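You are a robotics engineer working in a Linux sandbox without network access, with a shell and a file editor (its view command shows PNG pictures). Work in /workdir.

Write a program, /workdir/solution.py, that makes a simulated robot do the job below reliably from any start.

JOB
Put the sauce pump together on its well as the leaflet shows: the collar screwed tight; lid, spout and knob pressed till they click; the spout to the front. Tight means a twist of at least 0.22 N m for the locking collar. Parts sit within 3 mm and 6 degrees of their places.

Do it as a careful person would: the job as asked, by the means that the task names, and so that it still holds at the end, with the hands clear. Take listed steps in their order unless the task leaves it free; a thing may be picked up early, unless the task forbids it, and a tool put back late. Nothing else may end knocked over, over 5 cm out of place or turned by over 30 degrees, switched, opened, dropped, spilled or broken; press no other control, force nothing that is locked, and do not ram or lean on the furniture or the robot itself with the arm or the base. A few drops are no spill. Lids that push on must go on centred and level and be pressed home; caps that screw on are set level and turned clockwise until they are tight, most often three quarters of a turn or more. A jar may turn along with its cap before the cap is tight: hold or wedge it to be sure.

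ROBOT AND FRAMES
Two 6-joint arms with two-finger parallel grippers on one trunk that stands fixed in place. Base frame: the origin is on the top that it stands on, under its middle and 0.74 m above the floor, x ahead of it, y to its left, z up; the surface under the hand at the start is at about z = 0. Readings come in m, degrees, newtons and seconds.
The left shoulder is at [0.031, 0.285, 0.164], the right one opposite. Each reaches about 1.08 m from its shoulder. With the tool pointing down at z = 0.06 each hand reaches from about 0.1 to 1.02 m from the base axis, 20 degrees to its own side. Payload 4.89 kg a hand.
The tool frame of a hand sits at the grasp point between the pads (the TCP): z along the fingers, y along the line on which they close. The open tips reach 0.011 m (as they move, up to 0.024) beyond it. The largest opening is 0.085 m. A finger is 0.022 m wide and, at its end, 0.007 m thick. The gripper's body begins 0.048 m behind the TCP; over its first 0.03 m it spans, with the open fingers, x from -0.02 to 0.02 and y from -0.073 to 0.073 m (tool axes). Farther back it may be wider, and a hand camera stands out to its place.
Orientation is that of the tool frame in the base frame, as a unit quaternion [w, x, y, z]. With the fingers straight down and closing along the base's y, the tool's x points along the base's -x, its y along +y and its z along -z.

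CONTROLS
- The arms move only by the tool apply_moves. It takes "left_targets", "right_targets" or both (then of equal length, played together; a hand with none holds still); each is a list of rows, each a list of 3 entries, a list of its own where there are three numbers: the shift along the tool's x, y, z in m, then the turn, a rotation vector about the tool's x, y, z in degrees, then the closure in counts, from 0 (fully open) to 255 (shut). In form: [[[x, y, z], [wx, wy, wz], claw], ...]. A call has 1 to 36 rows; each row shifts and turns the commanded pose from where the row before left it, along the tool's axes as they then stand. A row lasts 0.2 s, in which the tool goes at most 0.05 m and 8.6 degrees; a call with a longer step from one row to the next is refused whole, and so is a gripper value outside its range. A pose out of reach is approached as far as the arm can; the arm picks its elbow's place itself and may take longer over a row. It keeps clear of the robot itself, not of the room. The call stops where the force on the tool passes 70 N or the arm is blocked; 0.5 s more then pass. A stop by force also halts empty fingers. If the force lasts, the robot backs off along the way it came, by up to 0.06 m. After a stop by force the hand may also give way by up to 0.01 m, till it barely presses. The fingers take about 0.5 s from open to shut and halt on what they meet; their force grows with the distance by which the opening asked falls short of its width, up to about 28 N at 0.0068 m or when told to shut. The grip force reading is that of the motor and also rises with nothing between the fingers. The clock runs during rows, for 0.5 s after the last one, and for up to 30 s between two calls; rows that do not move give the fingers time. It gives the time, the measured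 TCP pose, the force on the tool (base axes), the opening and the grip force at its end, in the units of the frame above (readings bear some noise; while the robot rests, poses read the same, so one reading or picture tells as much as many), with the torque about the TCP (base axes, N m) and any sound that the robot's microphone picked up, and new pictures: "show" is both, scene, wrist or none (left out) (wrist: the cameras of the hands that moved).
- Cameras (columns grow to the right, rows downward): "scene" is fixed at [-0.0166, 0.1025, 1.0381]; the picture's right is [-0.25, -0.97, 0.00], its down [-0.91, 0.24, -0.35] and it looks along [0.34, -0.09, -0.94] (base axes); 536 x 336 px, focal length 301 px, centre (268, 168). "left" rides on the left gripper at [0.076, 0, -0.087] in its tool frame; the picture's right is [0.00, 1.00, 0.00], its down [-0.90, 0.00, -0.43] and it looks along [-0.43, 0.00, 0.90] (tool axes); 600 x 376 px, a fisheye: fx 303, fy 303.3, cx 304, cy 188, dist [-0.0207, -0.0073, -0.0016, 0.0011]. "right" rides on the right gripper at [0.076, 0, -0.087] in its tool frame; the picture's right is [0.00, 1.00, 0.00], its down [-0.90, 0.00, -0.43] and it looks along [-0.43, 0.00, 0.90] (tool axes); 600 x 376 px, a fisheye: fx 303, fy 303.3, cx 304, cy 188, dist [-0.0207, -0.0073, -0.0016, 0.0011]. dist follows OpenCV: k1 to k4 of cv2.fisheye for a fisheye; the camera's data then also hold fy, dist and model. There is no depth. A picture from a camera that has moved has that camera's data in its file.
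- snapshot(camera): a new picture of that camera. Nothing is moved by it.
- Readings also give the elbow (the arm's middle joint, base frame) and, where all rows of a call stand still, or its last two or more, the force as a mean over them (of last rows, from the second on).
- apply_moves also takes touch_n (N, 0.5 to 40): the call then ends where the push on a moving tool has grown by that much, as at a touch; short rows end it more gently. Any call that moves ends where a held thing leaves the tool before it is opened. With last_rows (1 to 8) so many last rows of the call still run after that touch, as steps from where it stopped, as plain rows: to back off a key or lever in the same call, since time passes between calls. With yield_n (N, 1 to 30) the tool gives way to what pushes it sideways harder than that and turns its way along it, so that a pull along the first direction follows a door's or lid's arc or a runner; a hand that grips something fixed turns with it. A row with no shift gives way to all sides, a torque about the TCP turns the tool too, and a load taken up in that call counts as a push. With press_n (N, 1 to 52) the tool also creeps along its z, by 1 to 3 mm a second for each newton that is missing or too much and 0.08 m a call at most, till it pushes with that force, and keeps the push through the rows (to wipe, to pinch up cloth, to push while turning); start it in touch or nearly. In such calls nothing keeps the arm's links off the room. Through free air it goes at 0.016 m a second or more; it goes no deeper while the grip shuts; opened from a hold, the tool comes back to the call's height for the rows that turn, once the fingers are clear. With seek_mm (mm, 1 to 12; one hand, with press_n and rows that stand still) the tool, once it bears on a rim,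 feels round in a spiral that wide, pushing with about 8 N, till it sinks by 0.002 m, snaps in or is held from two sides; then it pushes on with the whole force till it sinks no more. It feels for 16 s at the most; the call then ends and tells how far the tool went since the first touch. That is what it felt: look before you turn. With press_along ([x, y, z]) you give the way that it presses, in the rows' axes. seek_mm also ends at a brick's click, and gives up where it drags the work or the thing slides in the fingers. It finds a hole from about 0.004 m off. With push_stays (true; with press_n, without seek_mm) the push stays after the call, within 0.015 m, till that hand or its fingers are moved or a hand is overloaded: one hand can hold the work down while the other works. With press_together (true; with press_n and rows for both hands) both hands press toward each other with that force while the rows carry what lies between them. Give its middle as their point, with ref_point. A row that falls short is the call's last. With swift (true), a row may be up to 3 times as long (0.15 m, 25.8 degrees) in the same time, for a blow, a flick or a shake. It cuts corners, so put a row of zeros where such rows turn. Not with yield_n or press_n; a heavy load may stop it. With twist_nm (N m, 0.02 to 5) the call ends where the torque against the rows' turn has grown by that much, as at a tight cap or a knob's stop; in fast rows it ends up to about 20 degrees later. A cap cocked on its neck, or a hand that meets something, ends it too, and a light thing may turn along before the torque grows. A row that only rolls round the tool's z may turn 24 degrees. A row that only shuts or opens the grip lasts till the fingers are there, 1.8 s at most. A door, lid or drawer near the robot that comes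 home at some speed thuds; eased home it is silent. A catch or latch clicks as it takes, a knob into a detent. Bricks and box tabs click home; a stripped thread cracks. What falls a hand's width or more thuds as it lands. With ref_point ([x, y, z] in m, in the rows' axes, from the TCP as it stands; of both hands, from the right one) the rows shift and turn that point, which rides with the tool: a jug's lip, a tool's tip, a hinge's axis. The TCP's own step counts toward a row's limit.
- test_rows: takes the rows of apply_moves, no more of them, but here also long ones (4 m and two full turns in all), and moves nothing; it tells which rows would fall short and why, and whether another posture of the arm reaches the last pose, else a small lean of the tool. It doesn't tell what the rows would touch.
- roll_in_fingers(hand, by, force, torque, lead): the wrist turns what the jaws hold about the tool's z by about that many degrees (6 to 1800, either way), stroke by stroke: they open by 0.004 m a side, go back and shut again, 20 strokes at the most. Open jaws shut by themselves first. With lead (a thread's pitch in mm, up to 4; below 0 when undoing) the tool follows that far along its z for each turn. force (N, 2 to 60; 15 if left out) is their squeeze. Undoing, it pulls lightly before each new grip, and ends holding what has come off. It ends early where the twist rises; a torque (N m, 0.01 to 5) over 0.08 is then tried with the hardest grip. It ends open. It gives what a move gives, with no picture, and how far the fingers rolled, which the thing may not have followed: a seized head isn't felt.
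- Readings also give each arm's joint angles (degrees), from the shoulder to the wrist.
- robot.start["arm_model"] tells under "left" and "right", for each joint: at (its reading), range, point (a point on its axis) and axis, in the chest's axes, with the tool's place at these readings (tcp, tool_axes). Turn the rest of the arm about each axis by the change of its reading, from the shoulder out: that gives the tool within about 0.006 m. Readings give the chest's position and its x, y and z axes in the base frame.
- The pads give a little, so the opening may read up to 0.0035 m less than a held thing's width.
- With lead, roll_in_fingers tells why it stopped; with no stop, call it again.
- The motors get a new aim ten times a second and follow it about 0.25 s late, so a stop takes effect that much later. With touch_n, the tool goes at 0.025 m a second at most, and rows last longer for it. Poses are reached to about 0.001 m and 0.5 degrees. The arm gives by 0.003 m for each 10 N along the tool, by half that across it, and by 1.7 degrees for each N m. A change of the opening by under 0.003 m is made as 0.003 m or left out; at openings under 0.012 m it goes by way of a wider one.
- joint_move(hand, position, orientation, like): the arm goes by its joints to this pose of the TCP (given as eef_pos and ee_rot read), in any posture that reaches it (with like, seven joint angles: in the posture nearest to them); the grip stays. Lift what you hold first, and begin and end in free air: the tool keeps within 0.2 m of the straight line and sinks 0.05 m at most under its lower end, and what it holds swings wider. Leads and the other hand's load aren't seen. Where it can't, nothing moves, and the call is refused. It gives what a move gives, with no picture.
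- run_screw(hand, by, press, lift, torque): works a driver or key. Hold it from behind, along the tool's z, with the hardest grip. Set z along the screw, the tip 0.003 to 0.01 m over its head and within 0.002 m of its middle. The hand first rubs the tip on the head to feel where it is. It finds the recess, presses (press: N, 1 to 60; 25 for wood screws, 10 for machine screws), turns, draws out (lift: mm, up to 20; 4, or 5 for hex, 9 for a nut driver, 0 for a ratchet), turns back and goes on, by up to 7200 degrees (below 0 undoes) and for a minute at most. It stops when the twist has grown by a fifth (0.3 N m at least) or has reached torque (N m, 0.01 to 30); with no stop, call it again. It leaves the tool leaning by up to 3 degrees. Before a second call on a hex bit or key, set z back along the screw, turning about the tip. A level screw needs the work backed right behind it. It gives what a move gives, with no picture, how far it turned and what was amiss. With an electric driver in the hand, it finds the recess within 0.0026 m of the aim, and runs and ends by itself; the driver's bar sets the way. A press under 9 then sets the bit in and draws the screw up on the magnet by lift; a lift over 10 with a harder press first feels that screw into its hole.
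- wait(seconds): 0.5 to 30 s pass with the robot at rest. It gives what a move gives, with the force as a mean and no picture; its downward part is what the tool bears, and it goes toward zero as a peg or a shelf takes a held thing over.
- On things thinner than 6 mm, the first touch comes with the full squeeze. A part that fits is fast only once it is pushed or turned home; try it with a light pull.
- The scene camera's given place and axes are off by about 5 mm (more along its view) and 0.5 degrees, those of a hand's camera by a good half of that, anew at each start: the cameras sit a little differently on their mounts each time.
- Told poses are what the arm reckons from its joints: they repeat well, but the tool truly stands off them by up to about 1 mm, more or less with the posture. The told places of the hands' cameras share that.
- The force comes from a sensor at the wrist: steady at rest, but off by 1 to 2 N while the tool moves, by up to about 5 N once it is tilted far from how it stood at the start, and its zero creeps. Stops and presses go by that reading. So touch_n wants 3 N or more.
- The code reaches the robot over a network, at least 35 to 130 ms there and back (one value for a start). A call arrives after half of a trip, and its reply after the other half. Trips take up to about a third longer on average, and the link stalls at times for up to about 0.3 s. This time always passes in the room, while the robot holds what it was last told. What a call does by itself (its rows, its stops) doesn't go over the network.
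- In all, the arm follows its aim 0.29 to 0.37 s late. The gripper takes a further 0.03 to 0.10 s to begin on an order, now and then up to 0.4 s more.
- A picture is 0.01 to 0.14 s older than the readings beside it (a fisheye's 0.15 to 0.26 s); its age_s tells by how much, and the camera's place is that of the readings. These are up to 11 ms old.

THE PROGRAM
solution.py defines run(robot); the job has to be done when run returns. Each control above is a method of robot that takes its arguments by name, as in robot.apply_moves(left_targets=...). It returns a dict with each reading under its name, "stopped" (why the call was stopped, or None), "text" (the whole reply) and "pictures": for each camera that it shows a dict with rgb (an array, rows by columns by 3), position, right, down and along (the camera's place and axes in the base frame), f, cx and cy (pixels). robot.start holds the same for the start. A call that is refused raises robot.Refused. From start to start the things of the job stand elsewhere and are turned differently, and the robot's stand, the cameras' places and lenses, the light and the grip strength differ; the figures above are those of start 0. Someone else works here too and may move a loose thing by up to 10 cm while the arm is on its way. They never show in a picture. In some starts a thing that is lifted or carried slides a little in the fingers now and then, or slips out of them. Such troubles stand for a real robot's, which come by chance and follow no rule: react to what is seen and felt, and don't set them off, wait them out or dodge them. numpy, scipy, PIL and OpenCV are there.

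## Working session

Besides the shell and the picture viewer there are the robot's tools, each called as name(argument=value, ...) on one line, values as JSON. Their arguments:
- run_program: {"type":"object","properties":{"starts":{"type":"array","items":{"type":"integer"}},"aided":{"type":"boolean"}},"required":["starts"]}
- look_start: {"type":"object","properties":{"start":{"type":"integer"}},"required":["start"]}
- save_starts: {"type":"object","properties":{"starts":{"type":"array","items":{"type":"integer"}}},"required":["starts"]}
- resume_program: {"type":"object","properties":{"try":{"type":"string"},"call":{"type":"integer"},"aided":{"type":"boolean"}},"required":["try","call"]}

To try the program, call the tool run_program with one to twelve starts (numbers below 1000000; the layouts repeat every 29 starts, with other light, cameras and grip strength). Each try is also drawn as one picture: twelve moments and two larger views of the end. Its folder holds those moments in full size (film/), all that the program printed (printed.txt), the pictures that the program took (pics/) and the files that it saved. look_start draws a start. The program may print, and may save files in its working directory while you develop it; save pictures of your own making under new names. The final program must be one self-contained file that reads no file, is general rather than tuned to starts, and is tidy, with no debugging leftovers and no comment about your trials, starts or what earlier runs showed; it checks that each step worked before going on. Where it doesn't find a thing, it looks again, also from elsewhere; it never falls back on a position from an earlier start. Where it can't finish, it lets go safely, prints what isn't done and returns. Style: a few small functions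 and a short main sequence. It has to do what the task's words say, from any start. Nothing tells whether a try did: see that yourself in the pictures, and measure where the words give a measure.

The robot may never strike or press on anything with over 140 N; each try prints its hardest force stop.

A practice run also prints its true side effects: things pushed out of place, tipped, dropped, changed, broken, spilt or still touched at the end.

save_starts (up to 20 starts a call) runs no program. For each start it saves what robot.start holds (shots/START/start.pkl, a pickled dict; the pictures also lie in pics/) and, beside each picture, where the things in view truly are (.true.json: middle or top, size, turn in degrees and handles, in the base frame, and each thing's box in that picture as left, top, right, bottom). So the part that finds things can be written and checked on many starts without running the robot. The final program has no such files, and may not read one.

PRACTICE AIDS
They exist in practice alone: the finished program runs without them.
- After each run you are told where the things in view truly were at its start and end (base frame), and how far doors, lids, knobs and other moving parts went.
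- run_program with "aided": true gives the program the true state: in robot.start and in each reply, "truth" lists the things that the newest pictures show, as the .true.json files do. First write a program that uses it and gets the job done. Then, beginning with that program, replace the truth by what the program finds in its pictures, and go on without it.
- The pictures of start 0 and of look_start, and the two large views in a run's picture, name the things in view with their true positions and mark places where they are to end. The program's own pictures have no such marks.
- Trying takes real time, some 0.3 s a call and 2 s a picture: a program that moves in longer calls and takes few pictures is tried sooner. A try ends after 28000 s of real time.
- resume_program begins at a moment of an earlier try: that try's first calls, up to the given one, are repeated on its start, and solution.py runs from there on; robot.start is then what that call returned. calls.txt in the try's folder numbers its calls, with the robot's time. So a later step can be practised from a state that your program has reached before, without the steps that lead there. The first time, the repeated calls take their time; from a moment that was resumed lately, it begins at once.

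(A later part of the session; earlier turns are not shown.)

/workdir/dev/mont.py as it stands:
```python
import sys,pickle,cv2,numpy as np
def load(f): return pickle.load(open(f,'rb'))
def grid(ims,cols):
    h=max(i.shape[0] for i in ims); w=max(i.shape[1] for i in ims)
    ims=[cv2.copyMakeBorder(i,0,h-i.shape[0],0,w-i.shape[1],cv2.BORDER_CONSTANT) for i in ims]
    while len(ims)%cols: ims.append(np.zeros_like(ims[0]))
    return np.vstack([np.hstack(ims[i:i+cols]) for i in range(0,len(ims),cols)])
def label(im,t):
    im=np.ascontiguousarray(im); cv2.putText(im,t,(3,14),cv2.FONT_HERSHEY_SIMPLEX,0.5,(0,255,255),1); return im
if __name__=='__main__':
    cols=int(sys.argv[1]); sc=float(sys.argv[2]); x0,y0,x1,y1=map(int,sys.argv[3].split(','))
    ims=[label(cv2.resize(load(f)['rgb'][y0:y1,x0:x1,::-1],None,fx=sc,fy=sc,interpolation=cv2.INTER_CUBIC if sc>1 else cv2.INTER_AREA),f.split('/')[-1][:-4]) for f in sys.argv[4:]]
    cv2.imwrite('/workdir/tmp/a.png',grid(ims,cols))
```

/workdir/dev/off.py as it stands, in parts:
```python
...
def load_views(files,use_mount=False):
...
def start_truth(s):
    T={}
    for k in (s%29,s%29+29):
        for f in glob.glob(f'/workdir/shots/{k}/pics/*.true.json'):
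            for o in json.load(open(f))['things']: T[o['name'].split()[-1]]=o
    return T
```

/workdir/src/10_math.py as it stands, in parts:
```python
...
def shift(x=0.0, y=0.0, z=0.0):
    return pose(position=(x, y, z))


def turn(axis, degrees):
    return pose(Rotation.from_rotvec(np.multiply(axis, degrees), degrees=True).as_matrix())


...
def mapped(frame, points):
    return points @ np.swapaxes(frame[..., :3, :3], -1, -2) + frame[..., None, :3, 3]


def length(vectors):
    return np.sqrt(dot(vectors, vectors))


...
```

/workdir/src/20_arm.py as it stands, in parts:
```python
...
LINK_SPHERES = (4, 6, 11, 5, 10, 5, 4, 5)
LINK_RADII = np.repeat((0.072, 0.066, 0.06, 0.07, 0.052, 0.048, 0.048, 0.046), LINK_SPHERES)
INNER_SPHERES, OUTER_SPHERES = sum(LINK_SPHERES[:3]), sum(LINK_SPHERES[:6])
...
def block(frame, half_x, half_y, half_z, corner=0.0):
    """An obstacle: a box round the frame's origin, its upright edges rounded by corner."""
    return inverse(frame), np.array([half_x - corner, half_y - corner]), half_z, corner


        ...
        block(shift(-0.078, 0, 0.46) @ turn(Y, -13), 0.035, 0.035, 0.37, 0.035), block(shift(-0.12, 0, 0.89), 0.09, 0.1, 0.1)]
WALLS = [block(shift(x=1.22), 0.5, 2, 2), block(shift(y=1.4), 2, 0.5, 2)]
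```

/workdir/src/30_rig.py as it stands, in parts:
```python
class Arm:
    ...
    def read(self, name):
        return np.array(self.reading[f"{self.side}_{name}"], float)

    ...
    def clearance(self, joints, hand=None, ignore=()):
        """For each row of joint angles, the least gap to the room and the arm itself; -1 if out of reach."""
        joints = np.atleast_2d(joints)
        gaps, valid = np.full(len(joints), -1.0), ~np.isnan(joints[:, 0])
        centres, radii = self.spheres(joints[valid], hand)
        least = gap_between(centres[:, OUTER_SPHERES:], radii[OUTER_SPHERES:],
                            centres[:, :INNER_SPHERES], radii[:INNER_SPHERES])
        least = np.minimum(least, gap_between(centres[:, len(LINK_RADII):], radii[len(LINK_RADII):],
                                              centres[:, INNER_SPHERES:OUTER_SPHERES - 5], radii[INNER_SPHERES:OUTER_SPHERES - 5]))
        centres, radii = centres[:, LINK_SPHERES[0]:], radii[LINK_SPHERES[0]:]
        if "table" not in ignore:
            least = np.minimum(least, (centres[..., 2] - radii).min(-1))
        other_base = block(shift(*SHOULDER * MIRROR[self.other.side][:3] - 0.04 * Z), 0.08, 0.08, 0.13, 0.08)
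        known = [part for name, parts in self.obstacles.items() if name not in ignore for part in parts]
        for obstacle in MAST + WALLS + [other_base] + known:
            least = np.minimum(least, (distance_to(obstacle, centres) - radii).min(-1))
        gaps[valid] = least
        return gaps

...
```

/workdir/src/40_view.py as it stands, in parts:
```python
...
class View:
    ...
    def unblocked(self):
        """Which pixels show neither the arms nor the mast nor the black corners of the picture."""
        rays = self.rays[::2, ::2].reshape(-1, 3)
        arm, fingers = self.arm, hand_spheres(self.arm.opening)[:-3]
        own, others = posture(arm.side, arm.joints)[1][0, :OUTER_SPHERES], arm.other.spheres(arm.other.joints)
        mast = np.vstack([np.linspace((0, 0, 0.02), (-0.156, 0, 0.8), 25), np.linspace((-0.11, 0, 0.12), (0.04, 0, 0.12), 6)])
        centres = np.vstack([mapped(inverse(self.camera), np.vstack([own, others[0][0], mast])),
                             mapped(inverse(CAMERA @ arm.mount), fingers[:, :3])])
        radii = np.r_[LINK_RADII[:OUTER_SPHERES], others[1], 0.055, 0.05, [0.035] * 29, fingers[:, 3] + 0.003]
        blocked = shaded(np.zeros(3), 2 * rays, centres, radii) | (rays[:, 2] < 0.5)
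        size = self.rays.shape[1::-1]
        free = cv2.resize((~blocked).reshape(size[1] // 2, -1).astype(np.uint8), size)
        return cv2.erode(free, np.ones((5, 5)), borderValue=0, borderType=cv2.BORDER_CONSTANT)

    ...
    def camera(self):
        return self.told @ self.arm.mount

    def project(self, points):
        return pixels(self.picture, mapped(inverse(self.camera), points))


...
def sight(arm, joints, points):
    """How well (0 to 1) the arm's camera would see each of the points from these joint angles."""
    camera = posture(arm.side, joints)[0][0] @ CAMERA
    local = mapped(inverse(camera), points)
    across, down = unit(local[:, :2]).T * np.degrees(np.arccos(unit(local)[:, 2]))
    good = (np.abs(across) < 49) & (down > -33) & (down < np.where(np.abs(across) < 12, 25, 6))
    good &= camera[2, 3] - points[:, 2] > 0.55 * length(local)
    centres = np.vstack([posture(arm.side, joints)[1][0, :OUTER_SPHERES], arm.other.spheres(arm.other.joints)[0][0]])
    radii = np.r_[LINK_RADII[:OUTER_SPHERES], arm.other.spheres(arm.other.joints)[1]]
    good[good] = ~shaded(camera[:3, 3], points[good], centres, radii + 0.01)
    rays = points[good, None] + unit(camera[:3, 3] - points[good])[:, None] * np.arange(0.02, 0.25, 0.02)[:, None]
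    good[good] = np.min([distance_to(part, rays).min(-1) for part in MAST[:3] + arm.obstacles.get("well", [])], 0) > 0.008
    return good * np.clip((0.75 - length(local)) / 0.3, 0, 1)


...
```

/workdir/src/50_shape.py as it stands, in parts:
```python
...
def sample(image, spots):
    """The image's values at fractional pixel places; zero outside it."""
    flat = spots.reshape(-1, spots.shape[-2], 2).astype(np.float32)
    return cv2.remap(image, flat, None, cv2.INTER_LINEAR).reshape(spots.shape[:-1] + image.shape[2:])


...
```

```bash
cd /workdir && python3 - <<'EOF'
s=open('src/20_arm.py').read()
s=s.replace("(0.072, 0.066, 0.06, 0.07, 0.052, 0.048, 0.048, 0.046)","(0.072, 0.066, 0.086, 0.07, 0.056, 0.05, 0.05, 0.046)")
s=s.replace("WALLS = [block(shift(x=1.22), 0.5, 2, 2), block(shift(y=1.4), 2, 0.5, 2)]\n","")
open('src/20_arm.py','w').write(s)
s=open('src/30_rig.py').read()
s=s.replace("MAST + WALLS + [other_base]","MAST + [other_base]")
open('src/30_rig.py','w').write(s)
s=open('src/40_view.py').read()
s=s.replace("radii = np.r_[LINK_RADII[:OUTER_SPHERES], others[1], 0.055, 0.05, [0.035] * 29, fingers[:, 3] + 0.003]","radii = np.r_[LINK_RADII[:OUTER_SPHERES], others[1], 0.055, 0.05, [0.035] * 29, fingers[:, 3] + 0.003].clip(0, 0.072)")
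s=s.replace("points[good], centres, radii + 0.01)","points[good], centres, radii.clip(0, 0.072) + 0.01)")
open('src/40_view.py','w').write(s)
EOF
cat >> dev/off.py <<'EOF'
def run_truth(d):
    """name -> truth of the first picture that lists it"""
    T=dict(start_truth(int(d.split('start')[1]))); T.pop('board',0); B=[]
    for f in sorted(glob.glob(d+'/v*.pkl'))[::-1]:
        for o in load(f).get('truth') or []:
            n=o['name'].split()[-1]
            if n=='board': n='rack' if o['size'][2]>0.0225 or o['centre'][2]>0.0115 else 'board'
            T[n]=o
    T['spout']=T.pop('head'); return T
SURVEYS=sorted(glob.glob('/workdir/runs/02[12]_*')+glob.glob('/workdir/runs/007*'),key=lambda d:int(d.split('start')[1]))
EOF
cat > dev/t12.py <<'EOF'
exec(open('/workdir/dev/off.py').read())
S={}
for d in SURVEYS[::2]:
    T=run_truth(d); V=load_views(sorted(glob.glob(d+'/v*.pkl')))
    def add(k,pts):
        for v in V:
            sp=v.project(np.array(pts))[None]; ok=(sample(v.free,sp)[0]>.99)&(length(np.array(pts)-v.camera[:3,3])<.5)
            S.setdefault(k,[]).extend(np.stack([sample(m,sp)[0] for m in(v.light,v.warm,v.cool)],-1)[ok])
    ring=lambda o,r,z:[(o['centre'][0]+r*np.cos(a),o['centre'][1]+r*np.sin(a),z+o['foot_top_z'][0]) for a in np.arange(0,6.28,.5)]
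    add('knob',ring(T['knob'],.008,.024)); add('ring',ring(T['ring'],.01,.015)); add('collar',ring(T['collar'],.016,.025)); add('lid',ring(T['lid'],.05,.011))
    add('barrel',ring(T['barrel'],.017,.095)); add('ball',ring(T['ball'],.002,.015)); add('spring',ring(T['spring'],.009,.045)); add('rod',ring(T['plunger'],.002,.105))
    add('table',ring(T['knob'],.035,0)+ring(T['collar'],.04,0)+ring(T['ball'],.02,0))
    if 'board' in T: add('board',ring(T['board'],.02,.008))
    L=shift(*T['leaflet']['centre'][:2])@turn(Z,T['leaflet']['yaw']+90)@shift(-.0958,0,.0046)@turn(Y,30)
    add('paper',mapped(L,np.array([(0,y,z) for y in np.arange(-.19,.2,.05) for z in(.02,.05,.1)])))
for k,v in S.items():
    v=np.array(v); print(f'{k:7s}',len(v),*[np.percentile(v[:,i],(5,20,50,80,95)).round(2) for i in range(3)])
EOF
python3 dev/t12.py
```

```text
knob    565 [-0.79 -0.66 -0.54 -0.35 -0.18] [0.55 0.75 0.97 1.09 1.19] [-0.54 -0.48 -0.4  -0.27 -0.17]
ring    616 [-1.18 -0.57 -0.21 -0.09  0.04] [0.01 0.07 0.13 0.16 0.22] [-1.28 -0.93 -0.66 -0.33 -0.04]
collar  514 [-1.07 -0.94 -0.78 -0.57 -0.45] [-0.07 -0.06 -0.06 -0.05 -0.04] [0.15 0.16 0.17 0.18 0.19]
lid     558 [-0.06  0.02  0.09  0.26  0.42] [-0.09 -0.06 -0.05 -0.04 -0.04] [0.14 0.14 0.15 0.16 0.2 ]
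barrel  626 [-0.78 -0.19  0.06  0.21  0.38] [-0.08 -0.06 -0.04 -0.02  0.  ] [0.01 0.08 0.14 0.16 0.2 ]
ball    580 [-1.17 -0.31 -0.12  0.04  0.14] [-0.08 -0.05 -0.02  0.    0.03] [-0.01  0.02  0.08  0.14  0.17]
spring  556 [-0.62 -0.31 -0.1   0.04  0.14] [-0.05 -0.04 -0.03 -0.01 -0.  ] [0.01 0.06 0.1  0.12 0.15]
rod     546 [-0.35 -0.15  0.06  0.22  0.33] [-0.16 -0.07 -0.05 -0.04 -0.01] [0.04 0.12 0.15 0.18 0.39]
table   1494 [-0.72 -0.26 -0.08  0.01  0.1 ] [-0.18 -0.01 -0.    0.01  0.02] [-0.02 -0.01  0.    0.03  0.45]
board   561 [-0.51 -0.41 -0.34 -0.3  -0.26] [-0.46 -0.42 -0.38 -0.36 -0.35] [0.71 0.73 0.75 0.8  0.85]
paper   945 [-0.49 -0.11  0.15  0.25  0.32] [-0.05 -0.04 -0.03 -0.03  0.24] [-0.05  0.09  0.1   0.11  0.12]
```

```bash
cd /workdir && ls && wc -l src/*.py dev/*.py
```

```text
dev
pics
runs
shots
solution.py
src
start0
tmp
   76 src/10_math.py
   94 src/20_arm.py
  157 src/30_rig.py
  146 src/40_view.py
  197 src/50_shape.py
   17 src/60_parts.py
    4 dev/build.py
   26 dev/collect1.py
   27 dev/collect2.py
   30 dev/collect3.py
   28 dev/dims.py
   21 dev/e1.py
    2 dev/e10.py
   27 dev/e2.py
   19 dev/e3.py
   21 dev/e4.py
   19 dev/e5.py
   19 dev/e6.py
   15 dev/e7.py
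   25 dev/e8.py
   16 dev/e9.py
  107 dev/exp_lib.py
   33 dev/fake.py
   51 dev/lib0.py
   13 dev/mont.py
   45 dev/off.py
   19 dev/rec.py
   15 dev/t1.py
   10 dev/t10.py
   10 dev/t11.py
   17 dev/t12.py
   23 dev/t2.py
   16 dev/t3.py
    9 dev/t4.py
   14 dev/t5.py
   26 dev/t6.py
    9 dev/t7.py
    6 dev/t8.py
   14 dev/t9.py
 1423 total
```

```bash
cd /workdir && cat src/10_math.py src/20_arm.py src/30_rig.py
```

```text
import itertools

import cv2
import numpy as np
from scipy.spatial.transform import Rotation

X, Y, Z = np.eye(3)
SIDES = ("left", "right")


class Trouble(Exception):
    """A step did not go as planned."""


# ---------------------------------------------------------------- poses (4 x 4 matrices)

def pose(rotation=np.eye(3), position=(0, 0, 0)):
    result = np.eye(4)
    result[:3, :3], result[:3, 3] = rotation, position
    return result


def shift(x=0.0, y=0.0, z=0.0):
    return pose(position=(x, y, z))


def turn(axis, degrees):
    return pose(Rotation.from_rotvec(np.multiply(axis, degrees), degrees=True).as_matrix())


def nudge(step):
    """The pose of a shift (m) and a rotation vector (radians)."""
    return pose(cv2.Rodrigues(np.asarray(step[3:], float))[0], step[:3])


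def inverse(frame):
    return pose(frame[:3, :3].T, -frame[:3, :3].T @ frame[:3, 3])


def mapped(frame, points):
    return points @ np.swapaxes(frame[..., :3, :3], -1, -2) + frame[..., None, :3, 3]


def length(vectors):
    return np.sqrt(dot(vectors, vectors))


def dot(a, b):
    return np.einsum("...i,...i->...", a, b)


def unit(vectors):
    return vectors / np.maximum(length(vectors), 1e-12)[..., None]


def rotation_between(a, b):
    """The rotation vector (degrees, in a's axes) that turns pose a to pose b."""
    return Rotation.from_matrix(a[:3, :3].T @ b[:3, :3]).as_rotvec(degrees=True)


def tilt_of(frame):
    return np.degrees(np.arccos(np.clip(frame[2, 2], -1, 1)))


def yaw_of(frame):
    return np.degrees(np.arctan2(frame[1, 0], frame[0, 0]))


def line(a, b, step=0.04, angle=7.0):
    """Poses on the straight way from a (left out) to b."""
    offset, rotation = b[:3, 3] - a[:3, 3], rotation_between(a, b)
    count = int(max(1, np.ceil(length(offset) / step), np.ceil(length(rotation) / angle)))
    return [shift(*offset * part) @ a @ turn(rotation, part) for part in np.arange(1, count + 1) / count]


DOWN = turn(Y, 180)


# ---------------------------------------------------------------- the arms and what they must keep clear of

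MIRROR = {"right": np.ones(4), "left": np.array([1.0, -1, 1, 1])}
SHOULDER = np.array([0.06, -0.42, 0.164])
UPPER_ARM, FOREARM, WRIST_SIDE, WRIST_LINK, HAND = 0.425, 0.392, 0.134, 0.1, 0.242
JOINT_RANGE = np.array([[-165, -90, 10, -60, 14, -168], [165, 105, 160, 268, 166, 168]])
WIDEST = 0.085


def joints_for(side, tools):
    """Joint angles (degrees) for tool poses, NaN where they are out of reach. The left arm mirrors the right."""
    tools = np.asarray(tools) * np.outer(MIRROR[side], MIRROR[side])
    tool_x, tool_z = tools[..., :3, 0], tools[..., :3, 2]
    wrist = tools[..., :3, 3] - HAND * tool_z - SHOULDER
    with np.errstate(invalid="ignore", divide="ignore"):
        swing = np.arctan2(wrist[..., 1], wrist[..., 0]) - np.arcsin(WRIST_SIDE / length(wrist[..., :2]))
        ahead = np.stack([np.cos(swing), np.sin(swing), 0 * swing], -1)
        aside = np.cross(Z, ahead)
        link = unit(np.cross(tool_z, aside))
        forward, upward = dot(wrist - WRIST_LINK * link, ahead), (wrist - WRIST_LINK * link)[..., 2]
        elbow = np.arccos((forward ** 2 + upward ** 2 - UPPER_ARM ** 2 - FOREARM ** 2) / (2 * UPPER_ARM * FOREARM))
        lift = np.arctan2(forward, upward) - np.arctan2(FOREARM * np.sin(elbow), UPPER_ARM + FOREARM * np.cos(elbow))
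        pitch = lift + elbow + np.arctan2(link[..., 2], dot(link, ahead))
        roll = np.arctan2(dot(np.cross(-link, tool_x), tool_z), dot(-link, tool_x))
        angles = np.degrees(np.stack([swing, lift, elbow, pitch, np.arccos(dot(tool_z, aside)), roll], -1))
        within = ((angles >= JOINT_RANGE[0]) & (angles <= JOINT_RANGE[1])).all(-1, keepdims=True)
    return np.where(within, angles, np.nan)


def posture(side, joints):
    """Tool poses and the centres of the spheres that wrap the arm's links, for rows of joint angles."""
    swing, lift, elbow, pitch, bend, roll = np.radians(np.atleast_2d(joints)).T[..., None]
    ahead = np.cos(swing) * X + np.sin(swing) * Y
    aside = np.cross(Z, ahead)
    upper, fore, link = (np.sin(a) * ahead + np.cos(a) * Z for a in (lift, lift + elbow, lift + elbow - pitch + np.pi / 2))
    tool_z = np.cos(bend) * aside + np.sin(bend) * np.cross(aside, link)
    tool_x = -np.cos(roll) * link - np.sin(roll) * np.cross(tool_z, link)
    base = SHOULDER + 0 * ahead
    knee = base + UPPER_ARM * upper
    first = knee + FOREARM * fore
    second = first + WRIST_SIDE * aside
    third = second + WRIST_LINK * link
    ends = [(base - 0.12 * Z, base + 0.02 * Z), (base, base + 0.16 * aside), (base + 0.138 * aside, knee + 0.138 * aside),
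            (knee + 0.16 * aside, knee), (knee, first), (first - 0.015 * aside, second),
            (second - 0.02 * link, third), (third - 0.02 * tool_z, third + 0.11 * tool_z)]
    centres = np.concatenate([np.linspace(a, b, count, axis=1) for (a, b), count in zip(ends, LINK_SPHERES)], 1)
    tools = np.tile(np.eye(4), (len(base), 1, 1))
    tools[:, :3] = np.stack([tool_x, np.cross(tool_z, tool_x), tool_z, third + HAND * tool_z], -1)
    return tools * np.outer(MIRROR[side], MIRROR[side]), centres * MIRROR[side][:3]


LINK_SPHERES = (4, 6, 11, 5, 10, 5, 4, 5)
LINK_RADII = np.repeat((0.072, 0.066, 0.086, 0.07, 0.056, 0.05, 0.05, 0.046), LINK_SPHERES)
INNER_SPHERES, OUTER_SPHERES = sum(LINK_SPHERES[:3]), sum(LINK_SPHERES[:6])


def tip_reach(opening):
    """How far the finger tips stand out beyond the TCP."""
    return np.sqrt(0.0575 ** 2 - (opening / 2 - 0.0057) ** 2) - 0.033


def hand_spheres(opening):
    """Spheres (x, y, z, radius in the tool frame) that wrap fingers, gripper and camera."""
    half, tip = opening / 2, tip_reach(opening)
    finger = [(x, half + 0.004, tip - back, 0.004) for x in (-0.008, 0, 0.008) for back in (0.003, 0.011, 0.021, 0.031)]
    finger += [(x, half + out, tip - back, 0.01) for x in (-0.009, 0.009) for out, back in ((0.01, 0.042), (0.023, 0.052))]
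    finger += [(0, half / 2 + 0.04, -0.062, 0.013), (0, 0.056, -0.082, 0.014), (0, 0.03, -0.075, 0.023)]
    body = [(0, 0, -0.1, 0.04), (0.086, 0, -0.104, 0.03), (0.058, 0, -0.125, 0.022)]
    return np.vstack([finger, np.multiply(finger, (1, -1, 1, 1)), body])


def block(frame, half_x, half_y, half_z, corner=0.0):
    """An obstacle: a box round the frame's origin, its upright edges rounded by corner."""
    return inverse(frame), np.array([half_x - corner, half_y - corner]), half_z, corner


def distance_to(obstacle, points):
    to_local, half, half_z, corner = obstacle
    local = np.abs(points @ to_local[:3, :3].T + to_local[:3, 3])
    flat = local[..., :2] - half
    both = np.stack([length(np.maximum(flat, 0)) + np.minimum(flat.max(-1), 0) - corner, local[..., 2] - half_z], -1)
    return length(np.maximum(both, 0)) + np.minimum(both.max(-1), 0)


def gap_between(centres, radii, other_centres, other_radii):
    square = dot(centres, centres)[..., None] + dot(other_centres, other_centres)[..., None, :]
    square = square - 2 * centres @ np.swapaxes(other_centres, -1, -2)
    return (np.sqrt(np.maximum(square, 0)) - radii[:, None] - other_radii).min((-1, -2))


MAST = [block(shift(z=0.05), 0.055, 0.055, 0.06, 0.055), block(shift(-0.035, 0, 0.12), 0.1, 0.028, 0.025),
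        block(shift(-0.078, 0, 0.46) @ turn(Y, -13), 0.035, 0.035, 0.37, 0.035), block(shift(-0.12, 0, 0.89), 0.09, 0.1, 0.1)]


class Arm:
    """One arm: its readings, what it holds, and moves that keep clear of the room and of the other arm."""

    def __init__(self, robot, side, reading, obstacles):
        self.robot, self.side, self.reading, self.obstacles = robot, side, reading, obstacles
        self.other = None
        self.claw = 0
        self.load = np.empty((0, 4))
        self.mount = np.eye(4)

    def read(self, name):
        return np.array(self.reading[f"{self.side}_{name}"], float)

    @property
    def tool(self):
        return pose(Rotation.from_quat(np.roll(self.read("ee_rot"), -1)).as_matrix(), self.read("eef_pos"))

    @property
    def joints(self):
        return np.delete(self.read("joint angles"), 2)

    @property
    def opening(self):
        return float(np.clip(self.read("opening"), 0, WIDEST))

    def spheres(self, joints, hand=None):
        """Centres and radii of all spheres of the arm; hand replaces those of the gripper and its load."""
        if hand is None:
            hand = np.vstack([hand_spheres(self.opening), self.load])
        tools, links = posture(self.side, joints)
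        return np.concatenate([links, mapped(tools, hand[:, :3])], 1), np.r_[LINK_RADII, hand[:, 3]]

    def clearance(self, joints, hand=None, ignore=()):
        """For each row of joint angles, the least gap to the room and the arm itself; -1 if out of reach."""
        joints = np.atleast_2d(joints)
        gaps, valid = np.full(len(joints), -1.0), ~np.isnan(joints[:, 0])
        centres, radii = self.spheres(joints[valid], hand)
        least = gap_between(centres[:, OUTER_SPHERES:], radii[OUTER_SPHERES:],
                            centres[:, :INNER_SPHERES], radii[:INNER_SPHERES])
        least = np.minimum(least, gap_between(centres[:, len(LINK_RADII):], radii[len(LINK_RADII):],
                                              centres[:, INNER_SPHERES:OUTER_SPHERES - 5], radii[INNER_SPHERES:OUTER_SPHERES - 5]))
        centres, radii = centres[:, LINK_SPHERES[0]:], radii[LINK_SPHERES[0]:]
        if "table" not in ignore:
            least = np.minimum(least, (centres[..., 2] - radii).min(-1))
        other_base = block(shift(*SHOULDER * MIRROR[self.other.side][:3] - 0.04 * Z), 0.08, 0.08, 0.13, 0.08)
        known = [part for name, parts in self.obstacles.items() if name not in ignore for part in parts]
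        for obstacle in MAST + [other_base] + known:
            least = np.minimum(least, (distance_to(obstacle, centres) - radii).min(-1))
        gaps[valid] = least
        return gaps

    def gap_to_other(self, joints, other_joints):
        return gap_between(*self.spheres(joints), *self.other.spheres(other_joints)) - 0.012

    def route(self, start, goal, other_joints, tries=40):
        """Joint angles along a free way from start to goal, or None. Without other_joints that arm is left out."""
        def gaps(path):
            room = self.clearance(path)
            return room if other_joints is None else np.minimum(room, self.gap_to_other(path, other_joints))

        def raised(joints, height):
            tool = posture(self.side, joints)[0][0]
            return joints_for(self.side, shift(z=max(height - tool[2, 3], 0.03)) @ tool)

        def detours():
            yield []
            for height in (0.18, 0.26, 0.34, 0.44):
                yield from ([raised(start, height)], [raised(goal, height)], [raised(start, height), raised(goal, height)])
            rng = np.random.default_rng(0)
            for _ in range(tries):
                middle = (start + goal) / 2 + rng.normal(size=6) * (30, 20, 25, 20, 10, 40)
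                middle = np.clip(middle, *JOINT_RANGE)
                yield from ([middle], [raised(start, 0.3), middle, raised(goal, 0.3)])

        at_start, at_goal = gaps(np.array([start, goal]))
        for vias in detours():
            corners = [start, *vias, goal]
            if np.isnan(corners).any():
                continue
            path = np.vstack([np.linspace(a, b, 2 + int(np.abs((b - a) / (1.5, 1.5, 2, 3, 3, 6)).max()))
                              for a, b in zip(corners, corners[1:])])
            tips = posture(self.side, path)[0][:, :3, 3]
            needed = np.minimum(at_start - 0.002 + 0.1 * length(tips - tips[0]), at_goal - 0.002 + 0.1 * length(tips - tips[-1]))
            if (gaps(path) >= np.minimum(needed, 0.006)).all():
                return path
        return None

    def call(self, control, **arguments):
        reply = getattr(self.robot, control)(**arguments)
        self.reading.update(reply)
        return reply

    def rows(self, rows, **options):
        return self.call("apply_moves", **{f"{self.side}_targets": rows}, **options)

    def still(self, count):
        return [[[0, 0, 0], [0, 0, 0], self.claw]] * count

    def follow(self, poses, rest=0, **options):
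        """Move through the poses; returns the reply of the last call."""
        poses = [self.tool] + list(poses)
        rows = [[(inverse(a) @ b)[:3, 3].tolist(), rotation_between(a, b).tolist(), self.claw] for a, b in zip(poses, poses[1:])]
        rows += self.still(rest)
        for first in range(0, len(rows), 36):
            reply = self.rows(rows[first:first + 36], **options)
            if reply["stopped"]:
                break
        return reply

    def run_path(self, path, goal=None):
        tools = list(posture(self.side, path)[0])
        poses = [self.tool]
        for tool, after in zip(tools[1:-1], tools[2:]):
            if len(line(poses[-1], after)) > 1:
                poses += line(poses[-1], tool)
        poses += line(poses[-1], tools[-1] if goal is None else goal)
        reply = self.follow(poses[1:], rest=2)
        if reply["stopped"] or length(self.tool[:3, 3] - poses[-1][:3, 3]) > 0.01:
            raise Trouble(f"the {self.side} arm did not get through: {reply['stopped']}")

    def way_to(self, goal, then=()):
        """The paths of the other arm (None if it may stay) and of this one to goal, with room for the poses in then."""
        wanted = joints_for(self.side, [goal, *then])
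        if np.isnan(wanted).any():
            return None
        parks = sorted(PARKS, key=lambda park: np.abs((park - self.other.joints) * (3, 1, 1, 0, 0, 0)).sum())
        attempts = 0
        for park in [None] + parks:
            there = self.other.joints if park is None else np.r_[park[:5], self.other.joints[5]]
            if self.gap_to_other(wanted, there).min() < 0.008:
                continue
            if park is not None and min(self.other.clearance(there), self.gap_to_other(self.joints, there)) < 0.008:
                continue
            aside = None if park is None else self.other.route(self.other.joints, there, self.joints, tries=10)
            path = self.route(self.joints, wanted[0], there, tries=10 + 10 * attempts) if park is None or aside is not None else None
            if path is not None:
                return aside, path
            attempts += 1
            if attempts > 6:
                break
        return None

    def travel(self, goal, then=()):
        """Go to goal, the other arm making room first if need be. False if there is no free way."""
        way = self.way_to(goal, then)
        if way is None:
            return False
        if way[0] is not None:
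            self.other.run_path(way[0])
        self.run_path(way[1], goal)
        return True


PARKS = [np.array([swing, lift, elbow, lift + elbow, 90, 0]) for swing in range(-90, 61, 15)
         for lift, elbow in ((-15, 100), (-25, 70), (-45, 115), (15, 65))]
```

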